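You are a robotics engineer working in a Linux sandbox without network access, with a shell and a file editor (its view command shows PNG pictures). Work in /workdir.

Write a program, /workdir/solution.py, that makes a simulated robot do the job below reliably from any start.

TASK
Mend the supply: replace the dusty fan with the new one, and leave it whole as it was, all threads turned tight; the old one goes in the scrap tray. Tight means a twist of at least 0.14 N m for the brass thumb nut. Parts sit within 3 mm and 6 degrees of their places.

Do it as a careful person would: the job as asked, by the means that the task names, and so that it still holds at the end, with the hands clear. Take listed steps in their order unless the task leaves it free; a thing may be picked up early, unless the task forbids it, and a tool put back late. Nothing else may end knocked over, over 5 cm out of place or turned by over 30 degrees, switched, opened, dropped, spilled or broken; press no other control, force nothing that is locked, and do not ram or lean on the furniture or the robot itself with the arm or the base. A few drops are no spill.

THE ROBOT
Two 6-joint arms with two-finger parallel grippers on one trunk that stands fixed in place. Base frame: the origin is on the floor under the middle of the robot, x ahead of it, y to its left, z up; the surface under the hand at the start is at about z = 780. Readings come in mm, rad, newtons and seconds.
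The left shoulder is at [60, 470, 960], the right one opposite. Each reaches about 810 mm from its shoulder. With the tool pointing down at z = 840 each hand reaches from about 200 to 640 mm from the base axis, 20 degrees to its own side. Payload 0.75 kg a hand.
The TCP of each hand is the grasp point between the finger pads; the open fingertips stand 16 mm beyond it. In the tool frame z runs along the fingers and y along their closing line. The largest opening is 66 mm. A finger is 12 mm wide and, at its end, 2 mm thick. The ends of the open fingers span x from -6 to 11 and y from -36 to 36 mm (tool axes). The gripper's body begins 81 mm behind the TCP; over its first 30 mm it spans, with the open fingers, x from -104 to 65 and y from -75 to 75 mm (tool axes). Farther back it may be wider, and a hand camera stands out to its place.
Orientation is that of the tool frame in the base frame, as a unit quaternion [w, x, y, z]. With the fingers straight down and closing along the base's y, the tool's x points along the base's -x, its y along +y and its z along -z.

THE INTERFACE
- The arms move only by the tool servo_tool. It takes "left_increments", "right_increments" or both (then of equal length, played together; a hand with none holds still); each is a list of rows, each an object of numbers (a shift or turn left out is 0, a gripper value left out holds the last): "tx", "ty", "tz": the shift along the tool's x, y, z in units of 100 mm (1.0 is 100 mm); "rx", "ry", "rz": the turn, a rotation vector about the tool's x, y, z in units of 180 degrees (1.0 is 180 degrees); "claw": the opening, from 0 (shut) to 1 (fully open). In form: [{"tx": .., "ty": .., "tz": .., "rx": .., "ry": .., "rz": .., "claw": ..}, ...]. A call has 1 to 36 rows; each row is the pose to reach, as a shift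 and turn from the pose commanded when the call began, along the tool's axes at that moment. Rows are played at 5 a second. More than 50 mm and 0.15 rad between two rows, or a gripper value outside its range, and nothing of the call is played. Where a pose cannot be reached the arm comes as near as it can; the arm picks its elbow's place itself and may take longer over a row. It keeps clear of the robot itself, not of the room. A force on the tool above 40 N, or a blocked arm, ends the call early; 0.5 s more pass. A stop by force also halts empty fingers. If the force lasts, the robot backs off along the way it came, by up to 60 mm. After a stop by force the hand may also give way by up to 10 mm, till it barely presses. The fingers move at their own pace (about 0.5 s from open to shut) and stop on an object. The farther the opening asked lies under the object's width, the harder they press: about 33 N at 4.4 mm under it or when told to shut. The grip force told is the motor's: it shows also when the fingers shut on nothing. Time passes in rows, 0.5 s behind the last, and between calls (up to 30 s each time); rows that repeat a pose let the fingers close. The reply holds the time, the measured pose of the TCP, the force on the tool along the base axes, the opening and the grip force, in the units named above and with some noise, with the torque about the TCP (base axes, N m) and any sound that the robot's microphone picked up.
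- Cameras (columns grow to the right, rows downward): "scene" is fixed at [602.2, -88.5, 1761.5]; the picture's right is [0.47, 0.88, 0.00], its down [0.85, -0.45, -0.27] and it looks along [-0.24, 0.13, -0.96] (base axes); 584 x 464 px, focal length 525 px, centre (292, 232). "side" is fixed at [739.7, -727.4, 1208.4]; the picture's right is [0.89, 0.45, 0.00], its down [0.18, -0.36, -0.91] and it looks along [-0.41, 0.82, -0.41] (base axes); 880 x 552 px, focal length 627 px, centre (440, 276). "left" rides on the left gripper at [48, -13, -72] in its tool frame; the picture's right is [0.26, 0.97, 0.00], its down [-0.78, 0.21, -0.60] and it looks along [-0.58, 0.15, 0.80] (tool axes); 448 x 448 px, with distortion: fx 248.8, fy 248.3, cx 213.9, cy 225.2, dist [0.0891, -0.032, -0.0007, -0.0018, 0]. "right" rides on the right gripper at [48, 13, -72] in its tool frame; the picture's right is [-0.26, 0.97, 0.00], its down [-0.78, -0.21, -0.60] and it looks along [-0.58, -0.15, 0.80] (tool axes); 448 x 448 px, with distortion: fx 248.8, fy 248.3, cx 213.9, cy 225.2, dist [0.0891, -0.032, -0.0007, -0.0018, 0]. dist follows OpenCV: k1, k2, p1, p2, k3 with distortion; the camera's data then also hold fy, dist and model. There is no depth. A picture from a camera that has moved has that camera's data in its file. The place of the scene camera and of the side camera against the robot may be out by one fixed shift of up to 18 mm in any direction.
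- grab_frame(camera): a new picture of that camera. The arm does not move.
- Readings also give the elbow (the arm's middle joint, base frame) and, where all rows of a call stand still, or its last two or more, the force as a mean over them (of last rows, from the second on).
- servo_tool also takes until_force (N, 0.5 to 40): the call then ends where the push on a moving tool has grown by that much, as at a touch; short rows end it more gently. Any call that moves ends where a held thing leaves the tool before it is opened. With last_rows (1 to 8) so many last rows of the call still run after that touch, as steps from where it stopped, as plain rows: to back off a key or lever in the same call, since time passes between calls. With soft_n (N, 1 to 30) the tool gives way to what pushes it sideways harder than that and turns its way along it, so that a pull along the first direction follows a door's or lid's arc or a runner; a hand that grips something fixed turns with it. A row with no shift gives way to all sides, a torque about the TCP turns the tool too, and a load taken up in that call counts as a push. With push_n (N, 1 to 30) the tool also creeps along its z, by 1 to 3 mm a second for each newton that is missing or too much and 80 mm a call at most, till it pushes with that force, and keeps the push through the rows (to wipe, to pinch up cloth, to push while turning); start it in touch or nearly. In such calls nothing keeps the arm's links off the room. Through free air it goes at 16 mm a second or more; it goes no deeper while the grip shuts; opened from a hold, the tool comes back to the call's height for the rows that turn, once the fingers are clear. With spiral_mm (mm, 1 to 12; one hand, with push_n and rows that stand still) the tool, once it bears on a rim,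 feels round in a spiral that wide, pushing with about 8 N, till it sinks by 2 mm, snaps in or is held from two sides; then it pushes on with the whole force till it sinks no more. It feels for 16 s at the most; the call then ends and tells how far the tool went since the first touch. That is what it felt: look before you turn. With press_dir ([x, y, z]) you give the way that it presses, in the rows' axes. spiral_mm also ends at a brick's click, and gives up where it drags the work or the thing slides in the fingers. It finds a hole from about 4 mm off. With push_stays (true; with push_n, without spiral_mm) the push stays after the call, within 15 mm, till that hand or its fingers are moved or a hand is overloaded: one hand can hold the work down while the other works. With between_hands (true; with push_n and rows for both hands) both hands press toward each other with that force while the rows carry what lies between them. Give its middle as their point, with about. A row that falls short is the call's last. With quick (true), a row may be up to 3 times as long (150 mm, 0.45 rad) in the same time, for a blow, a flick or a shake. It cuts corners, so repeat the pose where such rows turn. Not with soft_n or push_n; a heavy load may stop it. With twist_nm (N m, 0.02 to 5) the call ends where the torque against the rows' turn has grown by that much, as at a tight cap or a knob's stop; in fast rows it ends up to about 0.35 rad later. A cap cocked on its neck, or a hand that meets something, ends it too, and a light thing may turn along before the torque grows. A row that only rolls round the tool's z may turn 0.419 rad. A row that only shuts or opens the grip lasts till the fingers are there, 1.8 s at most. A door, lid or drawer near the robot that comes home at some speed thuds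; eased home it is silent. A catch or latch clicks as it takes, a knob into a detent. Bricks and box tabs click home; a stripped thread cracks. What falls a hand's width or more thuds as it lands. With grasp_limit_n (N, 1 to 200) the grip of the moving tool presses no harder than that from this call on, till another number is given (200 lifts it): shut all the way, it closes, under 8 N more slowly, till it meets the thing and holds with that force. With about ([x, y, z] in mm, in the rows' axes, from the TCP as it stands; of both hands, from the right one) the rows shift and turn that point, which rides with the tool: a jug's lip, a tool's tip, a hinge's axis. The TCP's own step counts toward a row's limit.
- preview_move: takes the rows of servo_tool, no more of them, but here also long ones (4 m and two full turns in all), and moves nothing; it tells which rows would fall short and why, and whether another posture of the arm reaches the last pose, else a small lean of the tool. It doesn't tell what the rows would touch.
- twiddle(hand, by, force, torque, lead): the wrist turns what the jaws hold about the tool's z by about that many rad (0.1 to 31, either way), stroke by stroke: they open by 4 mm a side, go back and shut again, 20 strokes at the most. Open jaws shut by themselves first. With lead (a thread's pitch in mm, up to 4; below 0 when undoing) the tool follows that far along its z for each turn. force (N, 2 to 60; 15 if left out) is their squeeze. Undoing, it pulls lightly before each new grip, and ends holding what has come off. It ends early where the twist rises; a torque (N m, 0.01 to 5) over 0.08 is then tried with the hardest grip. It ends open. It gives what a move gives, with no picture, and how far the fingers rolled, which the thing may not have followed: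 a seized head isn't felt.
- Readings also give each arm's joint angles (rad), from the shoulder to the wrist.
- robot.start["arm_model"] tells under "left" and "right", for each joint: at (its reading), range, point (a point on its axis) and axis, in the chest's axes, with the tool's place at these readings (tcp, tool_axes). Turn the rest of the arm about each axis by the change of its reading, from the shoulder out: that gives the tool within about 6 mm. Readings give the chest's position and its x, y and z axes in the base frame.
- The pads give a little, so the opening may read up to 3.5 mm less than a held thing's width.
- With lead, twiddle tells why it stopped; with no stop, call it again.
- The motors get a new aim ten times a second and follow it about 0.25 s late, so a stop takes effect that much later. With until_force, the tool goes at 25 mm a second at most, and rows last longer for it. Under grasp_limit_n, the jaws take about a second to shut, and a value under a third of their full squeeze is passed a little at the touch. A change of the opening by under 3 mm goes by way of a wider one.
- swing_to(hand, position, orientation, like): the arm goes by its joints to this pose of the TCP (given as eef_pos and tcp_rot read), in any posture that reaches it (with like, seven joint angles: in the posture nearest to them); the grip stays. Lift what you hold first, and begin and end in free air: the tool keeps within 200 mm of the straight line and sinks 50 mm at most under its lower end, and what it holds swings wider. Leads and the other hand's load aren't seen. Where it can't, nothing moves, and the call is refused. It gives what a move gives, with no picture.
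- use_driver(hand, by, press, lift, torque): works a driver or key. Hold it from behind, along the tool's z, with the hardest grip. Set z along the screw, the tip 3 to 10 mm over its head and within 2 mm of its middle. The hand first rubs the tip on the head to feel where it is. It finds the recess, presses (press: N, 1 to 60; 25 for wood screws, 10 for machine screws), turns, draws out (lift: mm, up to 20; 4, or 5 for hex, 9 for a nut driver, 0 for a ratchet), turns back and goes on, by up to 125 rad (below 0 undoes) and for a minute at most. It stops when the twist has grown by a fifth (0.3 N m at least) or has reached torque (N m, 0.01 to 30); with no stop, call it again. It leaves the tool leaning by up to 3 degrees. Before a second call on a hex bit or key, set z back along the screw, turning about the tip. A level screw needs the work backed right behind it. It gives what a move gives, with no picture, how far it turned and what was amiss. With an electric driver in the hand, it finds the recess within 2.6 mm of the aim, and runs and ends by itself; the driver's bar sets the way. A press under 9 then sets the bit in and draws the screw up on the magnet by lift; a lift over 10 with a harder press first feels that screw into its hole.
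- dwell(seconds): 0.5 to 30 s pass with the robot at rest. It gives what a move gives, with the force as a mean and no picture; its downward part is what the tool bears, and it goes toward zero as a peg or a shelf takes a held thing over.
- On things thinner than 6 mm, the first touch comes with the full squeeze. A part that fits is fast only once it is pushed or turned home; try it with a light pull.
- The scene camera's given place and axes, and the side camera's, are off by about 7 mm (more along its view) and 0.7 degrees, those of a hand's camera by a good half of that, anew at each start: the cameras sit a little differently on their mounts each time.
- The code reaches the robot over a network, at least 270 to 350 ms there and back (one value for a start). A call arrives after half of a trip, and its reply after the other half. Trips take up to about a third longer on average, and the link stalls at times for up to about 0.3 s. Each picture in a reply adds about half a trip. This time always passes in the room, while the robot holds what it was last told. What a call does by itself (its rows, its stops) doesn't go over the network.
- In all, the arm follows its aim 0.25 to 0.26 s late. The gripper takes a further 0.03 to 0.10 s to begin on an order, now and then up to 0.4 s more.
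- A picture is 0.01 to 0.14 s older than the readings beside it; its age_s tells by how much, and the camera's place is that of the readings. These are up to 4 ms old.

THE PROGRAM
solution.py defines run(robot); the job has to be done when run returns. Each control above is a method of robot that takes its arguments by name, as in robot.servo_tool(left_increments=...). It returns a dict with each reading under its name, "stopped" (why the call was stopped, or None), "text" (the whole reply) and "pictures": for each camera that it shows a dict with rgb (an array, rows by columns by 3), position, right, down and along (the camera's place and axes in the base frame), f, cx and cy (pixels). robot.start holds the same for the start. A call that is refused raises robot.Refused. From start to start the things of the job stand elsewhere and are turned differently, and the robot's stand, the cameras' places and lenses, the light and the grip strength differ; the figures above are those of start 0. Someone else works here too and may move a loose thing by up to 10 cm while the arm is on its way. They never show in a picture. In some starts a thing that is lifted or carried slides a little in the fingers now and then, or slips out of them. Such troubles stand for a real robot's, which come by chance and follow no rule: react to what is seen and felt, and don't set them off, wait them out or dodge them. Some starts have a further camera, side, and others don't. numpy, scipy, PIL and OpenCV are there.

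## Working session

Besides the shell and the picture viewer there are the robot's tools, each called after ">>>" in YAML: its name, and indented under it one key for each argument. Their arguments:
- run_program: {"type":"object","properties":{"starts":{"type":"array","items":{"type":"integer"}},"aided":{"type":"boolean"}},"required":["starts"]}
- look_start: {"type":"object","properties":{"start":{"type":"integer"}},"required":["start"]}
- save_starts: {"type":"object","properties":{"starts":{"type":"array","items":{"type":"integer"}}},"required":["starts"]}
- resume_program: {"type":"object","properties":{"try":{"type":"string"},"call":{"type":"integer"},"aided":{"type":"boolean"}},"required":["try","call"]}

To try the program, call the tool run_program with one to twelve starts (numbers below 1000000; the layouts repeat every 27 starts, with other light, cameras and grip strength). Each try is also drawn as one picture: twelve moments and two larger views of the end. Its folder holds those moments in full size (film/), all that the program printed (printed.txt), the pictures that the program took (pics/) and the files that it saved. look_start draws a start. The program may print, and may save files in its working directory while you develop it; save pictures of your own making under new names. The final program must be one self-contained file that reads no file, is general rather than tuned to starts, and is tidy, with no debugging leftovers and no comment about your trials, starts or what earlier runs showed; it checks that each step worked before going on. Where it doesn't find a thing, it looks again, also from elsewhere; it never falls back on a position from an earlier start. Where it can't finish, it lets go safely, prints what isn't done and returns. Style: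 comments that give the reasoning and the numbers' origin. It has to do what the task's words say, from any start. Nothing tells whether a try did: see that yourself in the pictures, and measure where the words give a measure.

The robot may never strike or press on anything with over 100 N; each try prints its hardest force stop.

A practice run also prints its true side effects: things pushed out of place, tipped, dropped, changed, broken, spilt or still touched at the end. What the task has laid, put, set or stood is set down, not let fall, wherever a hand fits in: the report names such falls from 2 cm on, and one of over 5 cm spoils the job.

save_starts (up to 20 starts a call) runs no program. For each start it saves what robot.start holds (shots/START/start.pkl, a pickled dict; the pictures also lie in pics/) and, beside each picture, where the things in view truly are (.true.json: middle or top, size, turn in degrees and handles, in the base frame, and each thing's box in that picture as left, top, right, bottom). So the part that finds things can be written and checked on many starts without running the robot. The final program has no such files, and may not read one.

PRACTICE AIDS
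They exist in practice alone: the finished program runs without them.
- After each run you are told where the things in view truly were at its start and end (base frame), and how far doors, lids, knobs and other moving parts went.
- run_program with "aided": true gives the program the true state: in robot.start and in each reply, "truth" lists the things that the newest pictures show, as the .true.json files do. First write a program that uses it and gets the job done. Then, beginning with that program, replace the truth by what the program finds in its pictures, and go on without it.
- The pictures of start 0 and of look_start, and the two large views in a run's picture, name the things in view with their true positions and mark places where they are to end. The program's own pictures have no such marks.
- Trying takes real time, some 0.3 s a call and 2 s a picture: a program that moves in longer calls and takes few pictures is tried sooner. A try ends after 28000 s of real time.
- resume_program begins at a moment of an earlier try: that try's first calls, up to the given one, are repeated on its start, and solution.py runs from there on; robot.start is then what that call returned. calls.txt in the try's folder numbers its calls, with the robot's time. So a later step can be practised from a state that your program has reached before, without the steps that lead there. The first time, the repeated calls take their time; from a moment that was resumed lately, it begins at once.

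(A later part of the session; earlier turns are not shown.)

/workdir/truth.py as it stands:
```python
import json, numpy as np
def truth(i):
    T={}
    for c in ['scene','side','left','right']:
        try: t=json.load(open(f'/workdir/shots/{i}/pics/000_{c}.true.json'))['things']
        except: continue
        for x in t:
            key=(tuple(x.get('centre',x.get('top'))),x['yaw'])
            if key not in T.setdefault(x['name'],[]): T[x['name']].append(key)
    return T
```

```bash
cd /workdir && cat src/a_head.py src/b_edges.py src/c_models.py
```

```text
import collections
import contextlib
import itertools

import cv2
import numpy as np
from scipy.spatial.transform import Rotation


# ---------------------------------------------------------------------------------------------
# Rigid motions.  Poses are 4 x 4 matrices, lengths are in mm.
# ---------------------------------------------------------------------------------------------

def pose(R=None, p=(0, 0, 0)):
    T = np.eye(4)
    if R is not None:
        T[:3, :3] = R
    T[:3, 3] = p
    return T


def shift(x, y, z):
    return pose(None, (x, y, z))


def rot(vector):
    return cv2.Rodrigues(np.asarray(vector, float))[0]


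def rotvec(R):
    return Rotation.from_matrix(R[:3, :3]).as_rotvec()


def flat(x, y, z, yaw):
    """Pose of a thing that lies level, turned by yaw (rad) about the vertical."""
    return pose(rot((0, 0, yaw)), (x, y, z))


def inv(T):
    return pose(T[:3, :3].T, -T[:3, :3].T @ T[:3, 3])


def apply(T, points):
    return np.asarray(points, float) @ T[:3, :3].T + T[:3, 3]


def small(T):
    """The six numbers (shift, rotation vector) of a pose."""
    return np.concatenate([T[:3, 3], rotvec(T)])


def from_small(v):
    return pose(rot(v[3:]), v[:3])


def yaw_of(T):
    return np.arctan2(T[1, 0], T[0, 0])


def tilt_of(T):
    """Angle (degrees) between a pose's z and the z of the frame that it is given in."""
    return np.degrees(np.arccos(np.clip(T[2, 2], -1, 1)))


def wrap(angle, period=2 * np.pi):
    return (angle + period / 2) % period - period / 2


def norm(v):
    return float(np.linalg.norm(v))


def unit(v):
    v = np.asarray(v, float)
    return v / np.maximum(np.linalg.norm(v, axis=-1, keepdims=True), 1e-9)


# ---------------------------------------------------------------------------------------------
# Pictures, and fitting the known edges of a thing to them
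# ---------------------------------------------------------------------------------------------

def shades(rgb):
    """Colours without their brightness, so that shadows do not count."""
    return rgb / (rgb.sum(-1, keepdims=True) + 0.05)


class View:
    """One picture with its lens, and the camera's pose as the robot gives it."""

    def __init__(self, picture):
        self.rgb = np.asarray(picture["rgb"], np.float32) / 255
        self.height, self.width = self.rgb.shape[:2]
        self.f = np.array([picture["f"], picture.get("fy") or picture["f"]], float)
        self.centre = np.array([picture["cx"], picture["cy"]], float) - 0.5
        dist = picture.get("dist")
        self.dist = np.zeros(5) if dist is None else np.asarray(dist, float)
        u, _, vt = np.linalg.svd(np.stack([picture[k] for k in ("right", "down", "along")], 1))
        self.given = pose(u @ vt, picture["position"])

    def project(self, points):
        """Pixels of points given in the camera's frame; far outside for what cannot be seen."""
        z = points[..., 2]
        x, y = points[..., 0] / np.maximum(z, 1), points[..., 1] / np.maximum(z, 1)
        k1, k2, p1, p2, k3 = self.dist
        r2 = np.minimum(x * x + y * y, 2.2)     # the lens formula folds back beyond the picture
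        gain = 1 + r2 * (k1 + r2 * (k2 + r2 * k3))
        return self.centre + self.f * np.stack([x * gain + 2 * p1 * x * y + p2 * (r2 + 2 * x * x),
                                                y * gain + 2 * p2 * x * y + p1 * (r2 + 2 * y * y)], -1)

    def inside(self, pixels, margin=1.0):
        return np.all((pixels >= margin) & (pixels <= [self.width - 1 - margin, self.height - 1 - margin]), -1)

    def shows(self, pixels, hidden, margin=1.0):
        """Which pixels lie in the picture and not under the mask hidden, if there is one."""
        free = True if hidden is None else self.sample(pixels, hidden.astype(np.float32)) < 0.01
        return self.inside(pixels, margin) & free

    def sample(self, pixels, image=None):
        """Colours at an array of pixels whose last axis is (column, row)."""
        image = self.rgb if image is None else image
        grid = np.clip(pixels, -1e4, 1e4).astype(np.float32).reshape(pixels.shape[0], -1, 2)
        values = cv2.remap(image, grid, None, cv2.INTER_LINEAR, borderMode=cv2.BORDER_REPLICATE)
        return values.reshape(pixels.shape[:-1] + image.shape[2:])

    def mask(self, solids):
        """The pixels covered by convex solids, each given by points in the camera's frame."""
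        covered = np.zeros((self.height, self.width), np.uint8)
        for points in solids:
            hull = cv2.convexHull(np.clip(self.project(points), -3000, 3000).round().astype(np.int32))
            cv2.fillConvexPoly(covered, hull, 1)
        return covered


# How the colour changes across an edge, towards its normal, as weights of red, green and blue.
ANY = np.zeros(3)
LIGHTER = np.ones(3) / np.sqrt(3)
BLUER = unit([-1, 0, 1])
REDDER = unit([0.5, -1, 0])


class Edges:
    """Points on a thing's edges.  Each has the edge's direction, its normal, its contrast, and the
    mm by which the picture's edge may differ from it (rough)."""

    def __init__(self):
        self.points, self.along, self.across, self.contrast = (np.zeros((0, 3)) for _ in range(4))
        self.group, self.rough = np.zeros(0, "U8"), np.zeros(0)

    def add(self, group, points, along, across, contrast, rough=0.0):
        for name, new in (("points", points), ("along", along), ("across", across), ("contrast", contrast)):
            setattr(self, name, np.vstack([getattr(self, name), np.broadcast_to(new, points.shape)]))
        self.group = np.append(self.group, [group] * len(points))
        self.rough = np.append(self.rough, np.broadcast_to(rough, len(points)))
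        return self

    def line(self, group, a, b, across, contrast, step, rough=0.0):
        a, b = np.asarray(a, float), np.asarray(b, float)
        count = max(1, round(norm(b - a) / step))
        part = (np.arange(count)[:, None] + 0.5) / count
        return self.add(group, a + part * (b - a), unit(b - a), across, contrast, rough)

    def circle(self, group, centre, radius, contrast, count, rough=0.3):
        angle = (np.arange(count) + 0.5) * 2 * np.pi / count
        out = np.stack([np.cos(angle), np.sin(angle), 0 * angle], 1)
        return self.add(group, centre + radius * out, np.cross([0, 0, 1], out), out, contrast, rough)

    def rectangle(self, group, centre, half_x, half_y, contrast, step, corner):
        x, y = np.eye(3)[:2]
        for out, along, far, half in ((x, y, half_x, half_y), (y, x, half_y, half_x)):
            for side in (-1, 1):
                middle = centre + side * far * out
                self.line(group, middle - (half - corner) * along, middle + (half - corner) * along,
                          side * out, contrast, step, 0.3)
        return self

    def where(self, keep):
        part = Edges()
        for name in vars(part):
            setattr(part, name, getattr(self, name)[keep])
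        return part

    def joined(self, other, T, group):
        """These edges with those of another thing that lies at T."""
        R = T[:3, :3].T
        return self.where(slice(None)).add(group, apply(T, other.points), other.along @ R, other.across @ R,
                                           other.contrast, other.rough)

    def in_picture(self, view, T):
        """Pixels and unit normals in the picture, for the thing at T in the camera's frame."""
        points = apply(T, self.points)
        pixels = view.project(points)
        along = unit(view.project(points + 0.1 * self.along @ T[:3, :3].T) - pixels)
        across = view.project(points + 0.1 * self.across @ T[:3, :3].T) - pixels
        normals = along[:, ::-1] * [1, -1]
        return pixels, normals * np.where(np.sum(normals * across, 1) < 0, -1, 1)[:, None]

    def visible(self, view, T, hidden=None):
        return self.where(view.shows(view.project(apply(T, self.points)), hidden, 3))


def edge_strength(view, edges, pixels, normals, offsets):
    """How well the picture shows each edge, at some offsets (px) along the edge's normal."""
    along = normals[:, ::-1] * [1, -1]
    grid = (pixels[:, None, None, None] + offsets[:, None, None, None] * normals[:, None, None, None]
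            + np.array([-0.75, 0.75])[:, None, None] * normals[:, None, None, None]
            + np.array([-1.0, 0, 1])[:, None] * along[:, None, None, None])
    colours = view.sample(grid)
    step = colours[:, :, 1].mean(2) - colours[:, :, 0].mean(2)
    drift = colours[:, :, :, 2].mean(2) - colours[:, :, :, 0].mean(2)
    signed = np.einsum("nsc,nc->ns", step, edges.contrast)
    strength = np.where(edges.contrast.any(1)[:, None], signed, np.linalg.norm(step, axis=2))
    # An edge that runs across the expected one, such as the wood's grain, counts for less.
    return strength - 0.5 * np.linalg.norm(drift, axis=2), strength


def match_edges(view, edges, T, reach, least=0.02):
    """For each point the best edge within reach (px): its pixel, the normal, and if there is one."""
    pixels, normals = edges.in_picture(view, T)
    reach = np.broadcast_to(reach, len(pixels))[:, None]
    most = int(2 * reach.max()) + 1
    offsets = np.arange(-most, most + 1) / 2
    quality, strength = edge_strength(view, edges, pixels, normals, offsets)
    before, middle, after = strength[:, :-2], strength[:, 1:-1], strength[:, 2:]
    peaks = (middle >= before) & (middle > after) & (quality[:, 1:-1] > least) & (np.abs(offsets[1:-1]) <= reach)
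    score = np.where(peaks, quality[:, 1:-1] / (1 + (offsets[1:-1] / reach) ** 2), 0)
    best = score.argmax(1)
    a, b, c = (v[np.arange(len(best)), best] for v in (before, middle, after))
    offset = offsets[1:-1][best] + 0.25 * (a - c) / np.minimum(a - 2 * b + c, -1e-6)
    return pixels + offset[:, None] * normals, normals, score.max(1) > 0


class Fit:
    """A fitted pose in the camera's frame, with what speaks for it."""

    def __init__(self, T, edges, agrees):
        self.T, self.edges, self.agrees = T, edges, agrees
        self.score = 0.0        # from 0 to 1; set by whoever knows which edges matter
        self.count = int(agrees.sum())

    def marks(self):
        """For each group of edges that shows, the part of its points that lie on an edge in the picture."""
        groups = {group: self.agrees[self.edges.group == group] for group in np.unique(self.edges.group)}
        return {group: float(agrees.mean()) for group, agrees in groups.items() if len(agrees) >= 5}


def fit_edges(view, edges, T, sigma, hidden=None, reaches=(4, 3, 2, 1.5), prior=None):
    """Moves the pose T till the edges lie on those in the picture.

    sigma (six numbers, mm and degrees, in the thing's own axes) is how far the pose may be from
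    the prior; it holds the directions that the visible edges leave open."""
    prior = T if prior is None else prior
    weight = 1 / (np.asarray(sigma, float) * [1, 1, 1, np.pi / 180, np.pi / 180, np.pi / 180]) ** 2
    nudges = [from_small(v) for v in np.eye(6) * 1e-4]
    for reach in reaches:
        seen = edges.visible(view, T, hidden)
        if len(seen.points) < 8:
            return Fit(T, seen, np.zeros(len(seen.points), bool))
        rough = seen.rough * view.f[0] / np.maximum(apply(T, seen.points)[:, 2], 50)
        targets, normals, found = match_edges(view, seen, T, reach + rough)

        def misses(candidate):
            return np.sum((view.project(apply(candidate, seen.points)) - targets) * normals, 1)

        for _ in range(4):
            miss = misses(T)
            slopes = np.stack([misses(T @ nudge) - miss for nudge in nudges], 1) / 1e-4
            # Neighbouring points share their errors, so each counts as good to 1 px at best.
            trust = found / (1 + (miss / (0.3 * reach + rough / 2)) ** 2) / (1 + 3 * rough ** 2)
            information = slopes.T @ (trust[:, None] * slopes) + np.diag(weight)
            T = T @ from_small(-np.linalg.solve(information,
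                                                slopes.T @ (trust * miss) + weight * small(inv(prior) @ T)))
    return Fit(T, seen, found & (np.abs(misses(T)) < np.hypot(0.7, 1.4 * rough)))


class Chart:
    """A picture redrawn on a plane, for a coarse search: there a thing keeps its shape as it moves."""

    def __init__(self, view, plane, half, hidden=None):
        self.plane, self.eye = plane, inv(plane)[:3, 3]
        self.step = 1.4 * norm(self.eye) / view.f[0]        # mm for a cell, a little over a pixel
        self.middle = int(half / self.step)
        x, y = np.meshgrid(*[np.arange(-self.middle, self.middle + 1) * self.step] * 2)
        pixels = view.project(apply(plane, np.stack([x, y, 0 * x], -1)))
        self.rgb = view.sample(pixels, cv2.GaussianBlur(view.rgb, (0, 0), 0.7))
        self.seen = view.shows(pixels, hidden)
        self.slopes = [cv2.Sobel(self.rgb, cv2.CV_32F, *d, scale=1 / 8) for d in ((1, 0), (0, 1))]
        self.votes = {}

    def cells(self, points):
        """Where points in the plane's frame appear in the chart (column, row)."""
        seen_at = self.eye + (points - self.eye) * (self.eye[2] / (self.eye[2] - points[..., 2:]))
        return seen_at[..., :2] / self.step + self.middle

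    def votes_for(self, direction, contrast):
        """From 0 to 1 for each cell: is there an edge with this normal (in 16ths of a turn) near by?"""
        key = (direction, *contrast)
        if key not in self.votes:
            c, s = np.float32([np.cos(direction * np.pi / 8), np.sin(direction * np.pi / 8)])
            across = c * self.slopes[0] + s * self.slopes[1]
            along = np.linalg.norm(s * self.slopes[0] - c * self.slopes[1], axis=2)
            strength = across @ contrast.astype(np.float32) if contrast.any() else np.linalg.norm(across, axis=2)
            votes = np.clip((strength - along) / (np.abs(strength) + 0.025), 0, 1) * self.seen
            self.votes[key] = (votes + cv2.dilate(votes, np.ones((3, 3)))) / 2
        return self.votes[key]

    def search(self, edges, poses, reach, count=1):
        """Slides the thing from each pose by up to reach (mm) in the plane; the best places first."""
        reach, found = int(reach / self.step), []
        for T in poses:
            local = inv(self.plane) @ T
            points = apply(local, edges.points)
            cells = self.cells(points)
            along, across = (self.cells(points + 0.1 * d @ local[:3, :3].T) - cells
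                             for d in (edges.along, edges.across))
            normals = along[:, ::-1] * [1, -1]
            normals *= np.sign(np.sum(normals * across, 1))[:, None]
            directions = np.round(np.arctan2(normals[:, 1], normals[:, 0]) * 8 / np.pi).astype(int) % 16
            total = np.zeros((2 * reach + 1,) * 2, np.float32)
            for (u, v), direction, contrast in zip(cells.round().astype(int), directions, edges.contrast):
                if reach <= min(u, v) and max(u, v) <= 2 * self.middle - reach:
                    total += self.votes_for(direction, contrast)[v - reach:v + reach + 1, u - reach:u + reach + 1]
            scale = self.step * (1 - points[:, 2].mean() / self.eye[2])
            for _ in range(count):
                v, u = np.unravel_index(total.argmax(), total.shape)
                found.append((total[v, u], self.plane @ shift((u - reach) * scale, (v - reach) * scale, 0) @ local))
                cv2.circle(total, (int(u), int(v)), 4, 0, -1)
        found.sort(key=lambda pair: -pair[0])
        distinct = []
        for _, T in found:
            if all(norm(T[:3, 3] - other[:3, 3]) > 4 * self.step for other in distinct):
                distinct.append(T)
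        return distinct[:count]

# ---------------------------------------------------------------------------------------------
# The things' shapes
# ---------------------------------------------------------------------------------------------

FULL_GAP = 66.0
TABLE_Z = 780.0
LID_HEIGHT = 50.0
LID_HALF = (75.0, 43.0)
SEAT = np.array([25.0, 0.0, 0.0])
STUDS = np.array([[5.0, -20.0, 0.0], [45.0, 20.0, 0.0]])
STUD_HEIGHT = 35.0
HALF = 25.0
FAN_HEIGHT, GUARD_HEIGHT, NUT_HEIGHT = 20.0, 7.0, 14.0
NUT_RADIUS = 10.0
NUT_SEATED, NUT_FREE = 27.0, 31.0
TRAY_HALF, TRAY_HEIGHT, TRAY_FLOOR = (65.0, 55.0), 28.0, 4.0


def lattice(xs, ys, zs):
    return np.stack(np.meshgrid(xs, ys, zs), -1).reshape(-1, 3).astype(float)


def box(x0, x1, y0, y1, z0, z1):
    return np.array([(x, y, z) for x in (x0, x1) for y in (y0, y1) for z in (z0, z1)], float)


def drum(centre, radius, z0, z1):
    angle = np.arange(12) * np.pi / 6
    return np.array([(radius * np.cos(a), radius * np.sin(a), z) for a in angle for z in (z0, z1)]) + centre


LID_TINT = unit([-0.2, 0.1, 1])


def lid_edges():
    """The lid's rim is rounded, and the light decides where its edge appears, to about 0.5 mm."""
    edges = Edges()
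    for side, end in ((-1, "slot end"), (1, "fan end")):
        for x in np.arange(-66, -23, 6):
            edges.line("slot", (x + side * 1.2, -26, 0), (x + side * 1.2, 26, 0), (side, 0, 0), LIGHTER, 6.5)
            edges.line("marks", (x - 0.6, side * 28, 0), (x + 0.6, side * 28, 0), (0, side, 0), LIGHTER, 0.6, 0.1)
        for y in (-37, 37):
            edges.circle("marks", (side * 69, y, 0), 2.05, LIGHTER, 8, 0.5)
        edges.line("side", (-72, side * 42.15, -1.1), (72, side * 42.15, -1.1), (0, side, 0), -LID_TINT, 2.5, 0.6)
        edges.line(end, (side * 74.15, -40, -1.1), (side * 74.15, 40, -1.1), (side, 0, 0), -LID_TINT, 2.5, 0.45)
    return edges


LID = lid_edges()


def outline(eye, half, height, contrast, step, corner):
    """A box's outline against what lies behind it: its foot where a wall faces the eye, else its rim."""
    rim, foot = (Edges().rectangle("outline", np.array([0, 0, z]), *half, contrast, step, corner) for z in (height, 0))
    facing = np.sum((eye - rim.points) * rim.across, 1) > 0
    return rim.where(~facing).joined(foot.where(facing), np.eye(4), "outline")


def frame_edges(edges, z, bore):
    """Adds what fans and guard share: a round opening and four corner holes in a top at this height."""
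    for x in (-20, 20):
        for y in (-20, 20):
            edges.circle("holes", (x, y, z), 2.5, LIGHTER, 10)
    return edges.circle("holes", (0, 0, z), bore, LIGHTER, 56)


def fan_edges(eye, tint):
    edges = outline(eye, (24.85, 24.85), FAN_HEIGHT, -tint, 2.5, 1.5)
    edges.contrast[edges.points[:, 2] == 0] = ANY       # the walls fade to grey at their foot
    return frame_edges(edges, FAN_HEIGHT, 22.95).circle("label", (0, 0, FAN_HEIGHT - 0.5), 10.5, -LIGHTER, 28)


def guard_edges(eye):
    """Beyond an edge of the grille the eye sees either its wall, which is darker, or whatever lies
    under the guard.  Where it sees only a sliver of wall, the two edges run into each other."""
    edges = frame_edges(Edges(), GUARD_HEIGHT, 22.3)
    for radius in (11.5, 17.5):
        for side in (-1, 1):
            edges.circle("grille", (0, 0, GUARD_HEIGHT - 0.3), radius + 0.7 * side, -side * LIGHTER, 32)
    edges = edges.where(np.abs(edges.points[:, :2]).min(1) > 2.0)
    for along, across in (np.eye(3)[[0, 1]], np.eye(3)[[1, 0]]):
        for far in (-20.3, -14.5, -8.5, 8.5, 14.5, 20.3):
            for side in (-1, 1):
                middle = far * along + 0.85 * side * across + (0, 0, GUARD_HEIGHT - 0.3)
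                edges.add("grille", middle[None], along, side * across, -LIGHTER, 0.3)
    wall = -np.sum(unit(eye - edges.points) * edges.across, 1) * np.sign(edges.contrast[:, 0])
    edges.contrast[wall < 0.03] = ANY
    edges = edges.where((wall < 0.03) | (wall > 0.15))
    return edges.joined(outline(eye, (24.85, 24.85), GUARD_HEIGHT, ANY, 2.5, 1.5), np.eye(4), "outline")


def nut_edges(eye, held=False):
    """The outline of a thumb nut's head, and its hole, as seen from the point eye.  From nearly
    straight above, the wall is a mere sliver, and the top's rim is the outline all round."""
    edges = Edges().circle("outline", (0, 0, NUT_HEIGHT - 0.4), 9.7, ANY, 64, 0.45)
    if norm(eye[:2]) > 0.25 * eye[2]:
        near, low = unit([eye[0], eye[1], 0]), Edges().circle("outline", (0, 0, 4.0), 9.7, ANY, 64, 0.45)
        edges = edges.where(edges.across @ near < 0.2).joined(low.where(low.across @ near > 0.3), np.eye(4), "outline")
    if held:        # light then comes through the hole, and it hardly shows
        return edges.circle("outline", (0, 0, NUT_HEIGHT), 2.1, ANY, 16, 0.5)
    return edges.circle("holes", (0, 0, NUT_HEIGHT), 2.1, LIGHTER, 24, 0.4)


def tray_edges(eye):
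    return outline(eye, TRAY_HALF, TRAY_HEIGHT, -REDDER, 5, 10)


OPENING = Edges().circle("top", (0, 0, 0), 22.35, LIGHTER, 56)


def finger_edges(gap):
    """The three edges that outline each fingertip, in the tool's frame."""
    edges = Edges()
    for side in (-1, 1):
        def point(x, y, z):
            return np.array([x, side * (gap / 2 + y), z])
        edges.line("tip", point(7.3, 0.0, 15.4), point(-0.5, -0.15, 15.0), (0, 0, 1), LIGHTER, 0.8)
        edges.line("back", point(-2.17, 0.0, 12.95), point(-13.87, 3.2, -21.05), (-1, 0, 0), LIGHTER, 1.8)
        edges.line("front", point(8.74, 2.33, 13.2), point(14.79, 13.78, -14.8), (1, 0, 0), LIGHTER, 1.5)
    return edges


def finger_solids(gap):
    """Each finger as a convex solid, 1 mm too large, up to where it leaves the picture."""
    solids = []
    for side in (-1, 1):
        tip = box(-2.5, 9.3, -1, 2.6, 16, 16)
        root = box(-23, 22.5, 4.5, 28, -45, -45)
        solids.append((np.vstack([tip, root]) + [0, gap / 2, 0]) * [1, side, 1])
    return solids


def nominal_mount(side):
    """The hand camera in the tool's frame: 50 mm off the axis, 15 degrees round it, 72 mm back."""
    turn = rot((0, 0, np.radians(15 if side == "right" else -15)))
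    return pose(turn @ [[0, -0.8, -0.6], [1, 0, 0], [0, -0.6, 0.8]], turn @ [50, 0, -72])
```

```bash
cd /workdir && cat src/f_lid.py src/g_scene.py; cat exp/e13.py; grep -h DROP runs/021_start*/trace.txt | cut -c1-170
```

```text
# ---------------------------------------------------------------------------------------------
# The supply in a hand camera's picture
# ---------------------------------------------------------------------------------------------

SURE = 0.9


def slot_pattern(view, T, hidden):
    """How well the picture's light and dark match the eight slots (a correlation), if they show.

    The edges alone fit nearly as well one slot further on; the plain lid at both ends tells."""
    x, y = np.meshgrid(np.arange(-72, -8, 3), np.arange(-24, 25, 8))
    pixels = view.project(apply(T, np.stack([x, y, 0 * x], -1))).reshape(-1, 2)
    light = ((x % 6 != 0) | (x < -66) | (x > -24)).ravel()
    seen = view.shows(pixels, hidden)
    if min(np.sum(seen & light), np.sum(seen & ~light)) < 4:
        return None
    return float(np.corrcoef(view.sample(pixels)[seen].sum(1) + 1e-6 * light[seen], light[seen])[0, 1])


class Supply:
    """The supply's lid and what is mounted on it at present."""

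    def __init__(self):
        self.place = None           # the lid's middle in the base frame
        self.home = None            # where it belongs
        self.parts = [OLD_FAN, GUARD]
        self.nuts = {0: NUT_SEATED, 1: NUT_SEATED}      # for each stud that has one, its height over the lid

    @property
    def height(self):
        return sum(part.height for part in self.parts)

    def at(self, point, z, yaw=0.0):
        """The tool's pose, fingers down, over a point of the lid."""
        return self.place @ flat(point[0], point[1], z, yaw) @ DOWN

    def edges_in(self, view, T, in_front):
        """The edges that can be seen with the lid at T, and the mask of what hides the lid."""
        upright = [drum(stud, NUT_RADIUS + 1, 26, 46) if i in self.nuts else drum(stud, 3, self.height, STUD_HEIGHT)
                   for i, stud in enumerate(STUDS)]
        above = in_front + [apply(T, solid) for solid in upright]
        seat, top, stack = shift(*SEAT), OPENING, []
        if self.parts:
            seat = shift(SEAT[0], 0, self.height - self.parts[-1].height)
            top = self.parts[-1].edges_from(inv(T @ seat)[:3, 3])
            top, stack = top.where(top.points[:, 2] > 0), [apply(T, box(-1, 51, -26, 26, 0, self.height + 1))]
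        hidden, top = view.mask(above + stack), top.visible(view, T @ seat, view.mask(above))
        lid = LID.visible(view, T, hidden)
        return lid.joined(top, seat, "top") if len(top.points) >= 20 else lid, hidden

    def refined(self, view, T, in_front):
        """The fit next to T.  The slots alone leave the tilt open, so it is held till the ends are found."""
        for tilt, reaches in ((0.3, (6, 4, 3)), (2, (3, 2, 1.5))):
            edges, hidden = self.edges_in(view, T, in_front)
            fit = fit_edges(view, edges, T, (20, 20, 20, tilt, tilt, 5), reaches=reaches)
            T = fit.T
        pattern = slot_pattern(view, T, hidden)
        marks = dict(fit.marks(), **({} if pattern is None else {"pattern": pattern}))
        # The lid's lines are all alike, so it takes three kinds of them; the top part alone fixes a place.
        enough = len(marks) + ("top" in marks) >= 3 and fit.count >= 60
        fit.score = float(np.mean(list(marks.values()))) if enough else 0.0
        return fit

    def fit(self, view, guess, in_front, doubt):
        """The lid in the camera's frame; doubt (mm) is how far it is likely to lie from the guess."""
        best = None
        for reach in (0, doubt, 2 * doubt + 20):
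            for T in self.searched(view, guess, in_front, reach) if reach else [guess]:
                fit = self.refined(view, T, in_front)
                best = fit if best is None or fit.score > best.score else best
                if best.score >= SURE:
                    return best
            neighbours = [self.refined(view, best.T @ shift(x, 0, 0), in_front) for x in (-6, 6)]
            best = max([best] + neighbours, key=lambda fit: fit.score)
            if best.score >= SURE:
                break
        return best

    def searched(self, view, guess, in_front, reach):
        """The best places within reach (mm) of the guess, in turn by the lid and by its top part."""
        edges = self.edges_in(view, guess, in_front)[0]
        turns = np.radians(np.arange(-1, 1.1, 0.25 if reach > 15 else 0.5) * (12 if reach > 15 else 5))
        rises = np.arange(-1, 1.1, 0.25) * min(reach, 20)
        poses = [guess @ shift(*SEAT) @ flat(0, 0, rise, turn) @ shift(*-SEAT) for turn in turns for rise in rises]
        lists = []
        for part, height in ((edges.group != "top", 0), (edges.group == "top", self.height)):
            if part.sum() > 30:
                chart = Chart(view, guess @ shift(0, 0, height), 100 + reach, view.mask(in_front))
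                lists.append(chart.search(edges.where(part), poses, reach, 4))
        return [T for rank in zip(*lists) for T in rank]

# ---------------------------------------------------------------------------------------------
# The overview from the scene camera: good to about 25 mm, enough to aim a hand camera
# ---------------------------------------------------------------------------------------------

CELL = 2.5
MAP_X, MAP_Y = np.meshgrid(np.arange(150, 850, CELL), np.arange(-600, 600, CELL))


def table_map(view, height):
    """The picture redrawn on the level plane at this height over the table; black where it ends."""
    pixels = view.project(apply(inv(view.given), np.stack([MAP_X, MAP_Y, 0 * MAP_X + TABLE_Z + height], -1)))
    return view.sample(pixels), view.inside(pixels)


def within(x, y, half_x, half_y):
    return (np.abs(x) < half_x) & (np.abs(y) < half_y)


def supply_pattern(x, y):
    """In blue light the grey lid is bright, its slots less so, the wood dim and the fan dark."""
    return np.select([within(x - SEAT[0], y, 26, 26), within(x + 45, y, 22, 28), within(x, y, *LID_HALF)],
                     [0.25, 0.75, 1.0], 0.45)


def fan_pattern(x, y):
    return within(x, y, HALF, HALF) * np.where(np.hypot(x, y) > 21, 1.0, 0.5)


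def tray_pattern(x, y):
    return within(x, y, *TRAY_HALF) * 1.0


def best_match(image, pattern, half, period, least):
    """Where a pattern shows most strongly with a correlation of at least this much, or None."""
    count = int(half / CELL)
    x, y = np.meshgrid(*[np.arange(-count, count + 1) * CELL] * 2)
    best = (0, None)
    for yaw in np.radians(np.arange(0, period, 4)):
        c, s = np.cos(yaw), np.sin(yaw)
        template = cv2.GaussianBlur(pattern(c * x + s * y, c * y - s * x).astype(np.float32), (0, 0), 0.7)
        likeness = cv2.matchTemplate(image, template, cv2.TM_CCOEFF_NORMED)
        strength = cv2.matchTemplate(image, template, cv2.TM_CCOEFF) * (likeness > least) * likeness ** 4
        row, column = np.array(np.unravel_index(strength.argmax(), strength.shape)) + count
        if strength.max() > best[0]:
            best = (strength.max(), flat(MAP_X[row, column], MAP_Y[row, column], TABLE_Z, yaw))
    return best[1]


def supply_in_scene(view):
    place = best_match(table_map(view, LID_HEIGHT)[0][..., 2].copy(), supply_pattern, 90, 360, 0.55)
    return None if place is None else place @ shift(0, 0, LID_HEIGHT)


def new_fan_in_scene(view):
    shade = shades(table_map(view, FAN_HEIGHT)[0])
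    return best_match(shade[..., 2] - shade[..., 0], fan_pattern, 40, 90, 0.6)


def tray_in_scene(view):
    shade = shades(table_map(view, 20)[0])
    return best_match(shade[..., 0] - shade[..., 1], tray_pattern, 90, 180, 0.6)


def best_stretch(votes):
    """The run of cells whose votes add up to the most, less the 4 by which the grain is blurred."""
    total = np.concatenate([[0], np.cumsum(votes)])
    end = (total - np.minimum.accumulate(total)).argmax()
    return slice(total[:end + 1].argmin() + 4, end - 4)


def bare_table(view):
    """For each cell of the map, the distance (mm) to anything that is not bare table.

    The floor has nearly the wood's colour, but not its grain.  The table stands square to the robot."""
    rgb, seen = table_map(view, 0)
    light = np.log(rgb.sum(2) + 0.05)
    grain = np.abs(cv2.GaussianBlur(light, (0, 0), 0.7) - cv2.GaussianBlur(light, (0, 0), 2))
    grain = cv2.medianBlur(np.clip(grain * 2000, 0, 255).astype(np.uint8), 11)
    shade = cv2.GaussianBlur(shades(rgb), (0, 0), 1.5)
    middle = seen & within(MAP_X - 500, MAP_Y, 130, 280)
    brown = seen & (np.linalg.norm(shade - np.median(shade[middle], 0), axis=2) < 0.06)
    votes = seen * ((brown & (grain > 0.5 * np.median(grain[middle & brown]))) - 0.5)
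    columns = best_stretch(votes.sum(0))
    rows = best_stretch(votes[:, columns].sum(1))
    bare = np.zeros(brown.shape, np.uint8)
    bare[rows, columns] = brown[rows, columns]
    return cv2.distanceTransform(np.pad(cv2.medianBlur(bare, 5), 1), cv2.DIST_L2, 5)[1:-1, 1:-1] * CELL
def main(robot):
    j=Job(robot); j.survey(); a=j.worker; rng=np.random.default_rng(int(abs(j.supply.place[0,3])*100)); known=[]
    def drop(arm,*k):
        part=arm.held; j.rise(arm)
        b=rng.uniform(0,6.3); far=rng.choice([0,0,15,35]); A=arm.resting
        arm.move(shift(far*np.cos(b),far*np.sin(b),0)@arm.tool); A=arm.resting
        arm.held=None; arm.play([A@flat(0,0,0,.3*k*(-1 if arm.roll>0 else 1)*rng.integers(2)) for k in (1,)]*3,part.kind.opening)
        robot.dwell(seconds=3); j.scene()
        T=robot.grab_frame(camera='scene')['truth']; name=part.kind.name
        N=[t for t in T if name in t['name'] and 'centre' in t and all(norm(np.array(t['centre'])-p)>3 for p in known)]
        N=[t for t in N if not any(norm(apply(inv(j.supply.place),t['centre'])-STUDS[s]-(0,0,34))<8 for s in j.supply.nuts)]
        say('DROP',name,far,[(apply(inv(j.supply.place),t['centre']).round(),t.get('tilt')) for t in N])
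        if not N: return
        t=N[0]; known.append(np.array(t['centre'])); P=flat(*t['centre'][:2],t['foot_top_z'][0],0)
        if part.kind.round and P[2,3]<790: part.place=P
        look=max(j.arms,key=lambda a:a.chain.slack(P@DOWN))
        if look.chain.slack(P@shift(0,0,90)@DOWN)<-100 or (t.get('tilt')<5 and P[2,3]<790): return
        for b in rng.uniform(0,1.5)+QUARTERS:
            for z in (160,85,55) if P[2,3]<790 else (110,):
                T=P@flat(0,0,z,b)@DOWN
                if z>100 or j.bench.room(apply(look.leaned(T),hand_points(look.side,66)),[part]).min()>12:
                    (j.travel if z>100 else Arm.move)(*((look,T,66) if z>100 else (look,T))); look.picture()
                    keep(kind='fallen',T=inv(look.camera)@flat(*t['centre'],0),mount=look.mount,gap=look.gap,truth=t)
        j.rise(look)
        if P[2,3]>800: raise Trouble('on the supply')
    j.lay_aside=drop
    try:
        for stud in j.studs(): j.take_off_nut(stud)
        j.take_off_guard(); j.take_off(j.bench.old_fan); drop(a)
    except Trouble as e: say('TROUBLE',e)
    for arm in j.arms: j.park(arm)
run=spied(main)
  56  119.4    DROP thumb nut 35 [(array([ 27., -96., -43.]), 180)]
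 130  282.0    DROP thumb nut 35 [(array([-35., -88., -43.]), 180), (array([ 24., -14.,  34.]), 0)]
 181  382.3  DROP guard 0 []
  72  134.7    DROP thumb nut 15 [(array([  0., 172., -40.]), 90)]
 157  304.9    DROP thumb nut 35 [(array([-26., -36.,   7.]), 0)]
  49  106.7    DROP thumb nut 15 [(array([ 14., -16.,  34.]), 0)]
  57  125.9    DROP thumb nut 0 [(array([ 457., -100.,  -40.]), 90)]
 110  239.7    DROP thumb nut 0 [(array([ 23., -80., -43.]), 0)]
 131  277.1  DROP guard 35 [(array([122.,  43., -47.]), 180)]
 184  384.3  DROP dusty fan 0 [(array([32.,  2., 25.]), 90)]
  49  108.0    DROP thumb nut 15 [(array([ 4., -0., 34.]), 0)]
  72  136.8    DROP thumb nut 15 [(array([33.,  5., 34.]), 0)]
  51  113.2    DROP thumb nut 0 [(array([ 33., -19.,  34.]), 180)]
  52  112.4    DROP thumb nut 0 [(array([48., 21., 38.]), 0)]
  57  119.1    DROP thumb nut 15 [(array([ 25., -11.,  34.]), 0)]
  83  160.6    DROP thumb nut 0 [(array([ 46., 104., -43.]), 0)]
 130  268.7    DROP thumb nut 0 [(array([29.,  2., 34.]), 180)]
  50  116.3    DROP thumb nut 0 [(array([ 96., -93., -43.]), 0)]
  93  217.9    DROP thumb nut 35 [(array([-7.,  7.,  7.]), 0)]
  60  123.8    DROP thumb nut 0 [(array([21., -6., 34.]), 180)]
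```

```bash
cd /workdir && cat dev.py ed.py exp/spy.py exp/full.py tr.sh; ls runs | tail -30 | tr '\n' ' '
```

```text
import glob,pickle,cv2,numpy as np,mont
from truth import truth
np.set_printoptions(precision=2,suppress=True,linewidth=200)
def load(upto='y'):
    src=''.join(open(f).read() for f in sorted(glob.glob('/workdir/src/*.py')) if f.split('/')[-1][0]<=upto)
    g={}; exec(compile(src,'src','exec'),g); return g
globals().update({k:v for k,v in load().items() if not k.startswith('__')})
def start(i): return pickle.load(open(f'/workdir/shots/{i}/start.pkl','rb'))
def draw(view,fits,s=2,gamma=0.8,box=None):
    im=cv2.resize((255*view.rgb[:,:,::-1]**gamma).astype('u1'),None,fx=s,fy=s,interpolation=cv2.INTER_CUBIC)
    for f in fits:
        if f is None: continue
        for p,ok in zip(view.project(apply(f.T,f.edges.points)),f.agrees):
            cv2.circle(im,tuple((((p+.5)*s-.5)*16).round().astype(int)),14,(0,255,0) if ok else (0,0,255),-1,cv2.LINE_AA,4)
    if box: im=im[box[1]*s:box[3]*s,box[0]*s:box[2]*s]
    return im
def deg(v): return np.r_[v[:3],np.degrees(v[3:])]
def rectify(view,T,x0,x1,y0,y1,s=8,z=0,gamma=1):
    X,Y=np.meshgrid(np.arange(x0,x1,1/s),np.arange(y1,y0,-1/s))
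    q=view.project(apply(T,np.stack([X,Y,0*X+z],-1))).astype('f4')
    im=cv2.remap((255*view.rgb[:,:,::-1]**gamma).astype('u1'),q,None,cv2.INTER_CUBIC)
    st=5 if s>=10 else 10
    for x in range(-200,201,st):
        cv2.line(im,(int((x-x0)*s),0),(int((x-x0)*s),10),(0,255,0)); cv2.putText(im,str(x),(int((x-x0)*s),22),0,.4,(0,255,0))
        cv2.line(im,(0,int((y1-x)*s)),(10,int((y1-x)*s)),(0,255,0)); cv2.putText(im,str(x),(12,int((y1-x)*s)),0,.4,(0,255,0))
    return im
def log(run): return pickle.load(open(f'/workdir/runs/{run}/log.pkl','rb'))
def pic(L,n):
    l=[l for l in L if l['name']=='grab_frame' and l['n']>=n][0]
    return l,View(list(l['r']['pictures'].values())[0])
def show(run,ns,box=None,s=1,cols=3,gamma=0.8):
    L=log(run) if isinstance(run,str) else run; ims=[]
    for n in ns:
        l,v=pic(L,n); im=draw(v,[],s=s,gamma=gamma,box=box).copy(); cv2.putText(im,str(l['n']),(3,14),0,.5,(0,255,0)); ims.append(im)
    mont.mont(ims,'/workdir/v/m.png',cols,1)

import json,os,functools
from PIL import Image
@functools.lru_cache(64)
def frames(run):
    """call number -> (log entry, png path)"""
    L=log(run); G=[l for l in L if l['name']=='grab_frame']
    files=sorted(f for f in glob.glob(f'/workdir/runs/{run}/pics/*.png') if not os.path.basename(f).startswith('000_'))
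    assert len(files)==len(G),(len(files),len(G))
    return {l['n']:(l,f) for l,f in zip(G,files)}
def pic(run,n):
    F=frames(run); n=min(k for k in F if k>=n); l,f=F[n]
    p=dict(list(l['r']['pictures'].values())[0]); p['rgb']=np.array(Image.open(f).convert('RGB'))
    return l,View(p)
def show(items,box=None,s=1,cols=3,gamma=0.8):
    ims=[]
    for run,n in items:
        l,v=pic(run,n); im=draw(v,[],s=s,gamma=gamma,box=box).copy(); cv2.putText(im,f"{run[-7:]} {l['n']}",(3,14),0,.5,(0,255,0)); ims.append(im)
    mont.mont(ims,'/workdir/v/m.png',cols,1)
KINDS={k.name:k for k in (NUT,GUARD,OLD_FAN,NEW_FAN,TRAY)}
def refit(l,v):
    """the logged fits of a picture, as Fit objects for drawing"""
    out=[]
    for f in l.get('fits',[]):
        fingers=[apply(f['mount'],s) for s in finger_solids(f['gap'])]
        if f['kind']=='lid':
            S=Supply(); S.place=np.eye(4); S.parts=[KINDS[p] for p in f['parts']]; S.nuts=f['nuts']
            front=fingers+([apply(f['mount']@f['hold'],KINDS[f['held']].solid(1.5))] if f['held'] else [])
            e=S.edges_in(v,f['T'],front)[0]
        else:
            k=KINDS[f['kind'].replace('held ','')]; e=k.edges_from(inv(f['T'])[:3,3]).visible(v,f['T'],v.mask(fingers))
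        t,nrm,found=match_edges(v,e,f['T'],1.5)
        out.append(Fit(f['T'],e,found&(np.abs(np.sum((v.project(apply(f['T'],e.points))-t)*nrm,1))<0.8)))
    return out
def showfits(items,box=None,s=2,cols=2,gamma=0.7):
    ims=[]
    for run,n in items:
        l,v=pic(run,n); im=draw(v,refit(l,v),s=s,gamma=gamma,box=box).copy(); cv2.putText(im,f"{run[-7:]} {l['n']}",(3,14),0,.5,(0,255,0)); ims.append(im)
    mont.mont(ims,'/workdir/v/m.png',cols,1)
def share(fit,*groups):
    c=np.isin(fit.edges.group,groups) if groups else np.ones(len(fit.agrees),bool)
    return float(fit.agrees[c].mean()) if c.sum()>=4 else 0.0
Fit.share=share
def sub(path,old,new,count=1):
    path='/workdir/src/'+path+'.py' if '.' not in path else path
    s=open(path).read(); assert s.count(old)>=1,(path,old); open(path,'w').write(s.replace(old,new) if count==0 else s.replace(old,new,count))
def between(path,a,b,new):
    path='/workdir/src/'+path+'.py' if '.' not in path else path
    s=open(path).read(); i=s.index(a); j=s.index(b,i+1) if b else len(s); open(path,'w').write(s[:i]+new+s[j:])

import pickle,traceback,time,sys
np.set_printoptions(precision=2,suppress=True,linewidth=200)
def deg(v): return np.r_[v[:3],np.degrees(v[3:])]
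LOG=[]; DEPTH=[0]; STATE={}
class Spy:
    def __init__(s,robot): s._r=robot; s.start=robot.start; s.Refused=robot.Refused; s.n=0; s.t=0; s.seen={}; STATE['robot']=s
    def __getattr__(s,name):
        def f(**kw):
            r=getattr(s._r,name)(**kw); s.n+=1; s.t=r.get('time_s',s.t)
            q=dict(r); q['pictures']={c:{k:v for k,v in p.items() if k!='rgb'} for c,p in (r.get('pictures') or {}).items()}
            LOG.append(dict(n=s.n,name=name,kw=kw,r=q))
            e=extra(r)
            if name!='grab_frame' and (e or r.get('stopped')): say('!!',name,e)
            return r
        return f
TRACE=open('trace.txt','w')
def say(*a): r=STATE['robot']; print(f'{r.n:4d} {r.t:6.1f}','  '*DEPTH[0],*a,file=TRACE,flush=True)
def extra(r): return [l for l in r['text'].split('\n') if l and not any(l.startswith(k) for k in ('time_s','left_','right_','chest','left joints','right joints'))]
def tr(*names):
    for l in LOG[::-1]:
        if l['name']=='grab_frame': return [(t['name'][-5:],t.get('centre'),t['yaw'],t.get('tilt')) for t in l['r'].get('truth',[]) if any(n in t['name'] for n in names) and 'centre' in t]
def name_of(x):
    if isinstance(x,Arm): return x.side[0].upper()
    if isinstance(x,Part): return x.kind.name
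    if isinstance(x,np.ndarray) and x.shape==(4,4): return str(x[:3,3].round(1))
    if isinstance(x,(int,float,np.floating)): return f'{x:.1f}'
    return ''
def trace(cls,name,after=None,enter=True):
    raw=cls.__dict__[name]; static=isinstance(raw,staticmethod); f=raw.__func__ if static else raw
    def g(*a,**k):
        if enter: say(name,*[name_of(x) for x in a]); DEPTH[0]+=1
        try: out=f(*a,**k)
        except Trouble as e: say('xx',name,e); raise
        finally: DEPTH[0]-=enter
        if after: after(out,*a)
        return out
    setattr(cls,name,staticmethod(g) if static else g)
def keep(**k):
    for l in LOG[::-1]:
        if l['name']=='grab_frame': l.setdefault('fits',[]).append(k); return
def saw_supply(out,job,arm,*a):
    P=inv(job.supply.place)@arm.tool; f=STATE['lid']
    keep(kind='lid',T=f.T,mount=arm.mount,gap=arm.gap,parts=[p.name for p in job.supply.parts],nuts=set(job.supply.nuts),hold=arm.hold if arm.held else None,held=arm.held.kind.name if arm.held else None,score=f.score)
    say(f'lid {f.score:.2f} tcp',P[:3,3].round(1),f'tilt {tilt_of(P@DOWN):.1f} at',job.supply.place[:2,3].round(0),f'{np.degrees(yaw_of(job.supply.place)):.0f}','err',deg(np.r_[0,0,arm.sag,arm.tilt])[2:5].round(1))
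def saw_part(out,job,arm,part,*a):
    f=STATE['part']; keep(kind=part.kind.name,T=f.T,mount=arm.mount,gap=arm.gap,score=f.score)
    say(f'part {part.kind.name} {f.score:.2f} at',part.place[:3,3].round(1),f'{np.degrees(yaw_of(part.place)):.0f} tcp',(inv(part.place)@arm.tool)[:3,3].round(1),'err',deg(np.r_[0,0,arm.sag,arm.tilt])[2:5].round(1),tr(part.kind.name))
def saw_held(out,arm,view):
    f=STATE['part']; keep(kind='held '+arm.held.kind.name,T=f.T,mount=arm.mount,gap=arm.gap,score=f.score)
    say(f'held {f.score:.2f}',len(STATE['all']),arm.hold[:3,3].round(1),'axis',np.degrees(arm.hold[:2,2]).round(1),'gap',arm.gap)
_fits=Kind.fits
def fits(*a,**k):
    for f in _fits(*a,**k): STATE['part']=f; yield f
Kind.fits=fits
_refined=Kind.refined
def refined(*a,**k):
    f=_refined(*a,**k); STATE.setdefault('all',[]).append(f); return f
Kind.refined=refined
_held=Hands.see_held
def held(arm,view):
    STATE['all']=[]; out=_held(arm,view); A=STATE['all']
    STATE['part']=next((f for f in A if np.allclose(f.T,arm.mount@arm.hold)),max(A,key=lambda f:f.score)); return out
Hands.see_held=staticmethod(held)
_round=Hands.right_way_round
def rwr(self,view,T):
    say('label',np.array([likeness(label_print(view,T@flat(0,0,0,y)),self.label) for y in QUARTERS])); return _round(self,view,T)
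Hands.right_way_round=rwr
trace(Supply,'fit',lambda out,*a:STATE.update(lid=out),False)
trace(Hands,'see_supply',saw_supply,False); trace(Hands,'see_part',saw_part,False); trace(Hands,'see_held',saw_held,False)
trace(Hands,'align',lambda out,*a:say('aligned'),False)
trace(Job,'nut_height',lambda out,*a:say('nut height',None if out is None else round(out,2),a[0].supply.nuts,f"{STATE['part'].score:.2f}",tr('nut','supply')),False)
trace(Job,'sits',lambda out,job,part,floor,view:say('sits',out,f"{STATE['part'].score:.2f}",deg(small(inv(job.seat(floor))@job.worker.camera@STATE['part'].T))),False)
trace(Arm,'twist',lambda out,arm,*a:say('twist',a,out,f'roll {arm.roll:.2f} gap {arm.gap} M',arm.reading('ft_torque')),False)
trace(Arm,'tap',lambda out,arm,down:say(f'tap {down:.1f} -> {out:.1f}'),False)
trace(Arm,'correct',lambda out,arm,d,*a:say('correct',deg(d/.85).round(1)),False)
trace(Arm,'move',lambda out,arm,goal,*a:say('move',arm.side[0],goal[:3,3].round(0),'miss',deg(difference(arm.tool,goal)).round(1),f'slack {arm.chain.slack(arm.read):.0f} lead',(arm.lead[:,1]*1000).round().astype(int)),False)
trace(Arm,'roll_to',lambda out,arm,*a:say(f'rolled {arm.roll:.2f} gap {arm.gap} M',arm.reading('ft_torque')),False)
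trace(Arm,'grip',lambda out,arm,*a:say('gripped',arm.gap,arm.reading('grip_force'),arm.hold[:3,3].round(1)),False)
trace(Job,'held_on_lid',lambda P,*a:say('on lid',P[:3,3].round(2),'rot',np.degrees(rotvec(flat(0,0,0,0)@P)).round(1) if not a[0].worker.held.kind.round else np.degrees(P[:2,2]).round(1),tr(a[0].worker.held.kind.name)),False)
for n in ('fetch','find','set_down','lay_aside','visit_supply','close_in'): trace(Hands,n)
for n in Job.__dict__:
    if n in ('survey','draw_near','round_nut','take_off_nut','nut_comes_off','put_on_nut','screw_down','take_off','scrap_old_fan','drop_in_tray','make_ready','thread_on','mount','tighten','clear_hands','recover','put_away','slide','push_back','start_nut','comes_away','lift_off','lower_on'): trace(Job,n)
def spied(main):
    def run(robot):
        try: main(Spy(robot))
        except Exception: traceback.print_exc(file=sys.stdout); traceback.print_exc(file=TRACE)
        finally:
            pickle.dump(LOG,open('log.pkl','wb')); say('END')
    return run
run=spied(lambda robot: Job(robot).mend())
#!/bin/bash
# tr.sh RUN_startK from to [grep -v pattern]
awk -v a=$2 -v b=$3 '$1>=a && $1<=b' runs/$1/trace.txt | sed -e 's/ \[(.*//' -e 's/  */ /g' -e 's/\[ /[/g' | grep -v "${4:-zzzz}" | cut -c1-150
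019_start106 019_start107 019_start108 019_start109 019_start110 019_start111 019_start112 019_start113 019_start114 019_start115 020_start0 020_start12 020_start2 020_start20 020_start24 020_start41 020_start6 020_start9 021_start0 021_start12 021_start13 021_start15 021_start17 021_start2 021_start20 021_start21 021_start24 021_start41 021_start6 021_start9 
```

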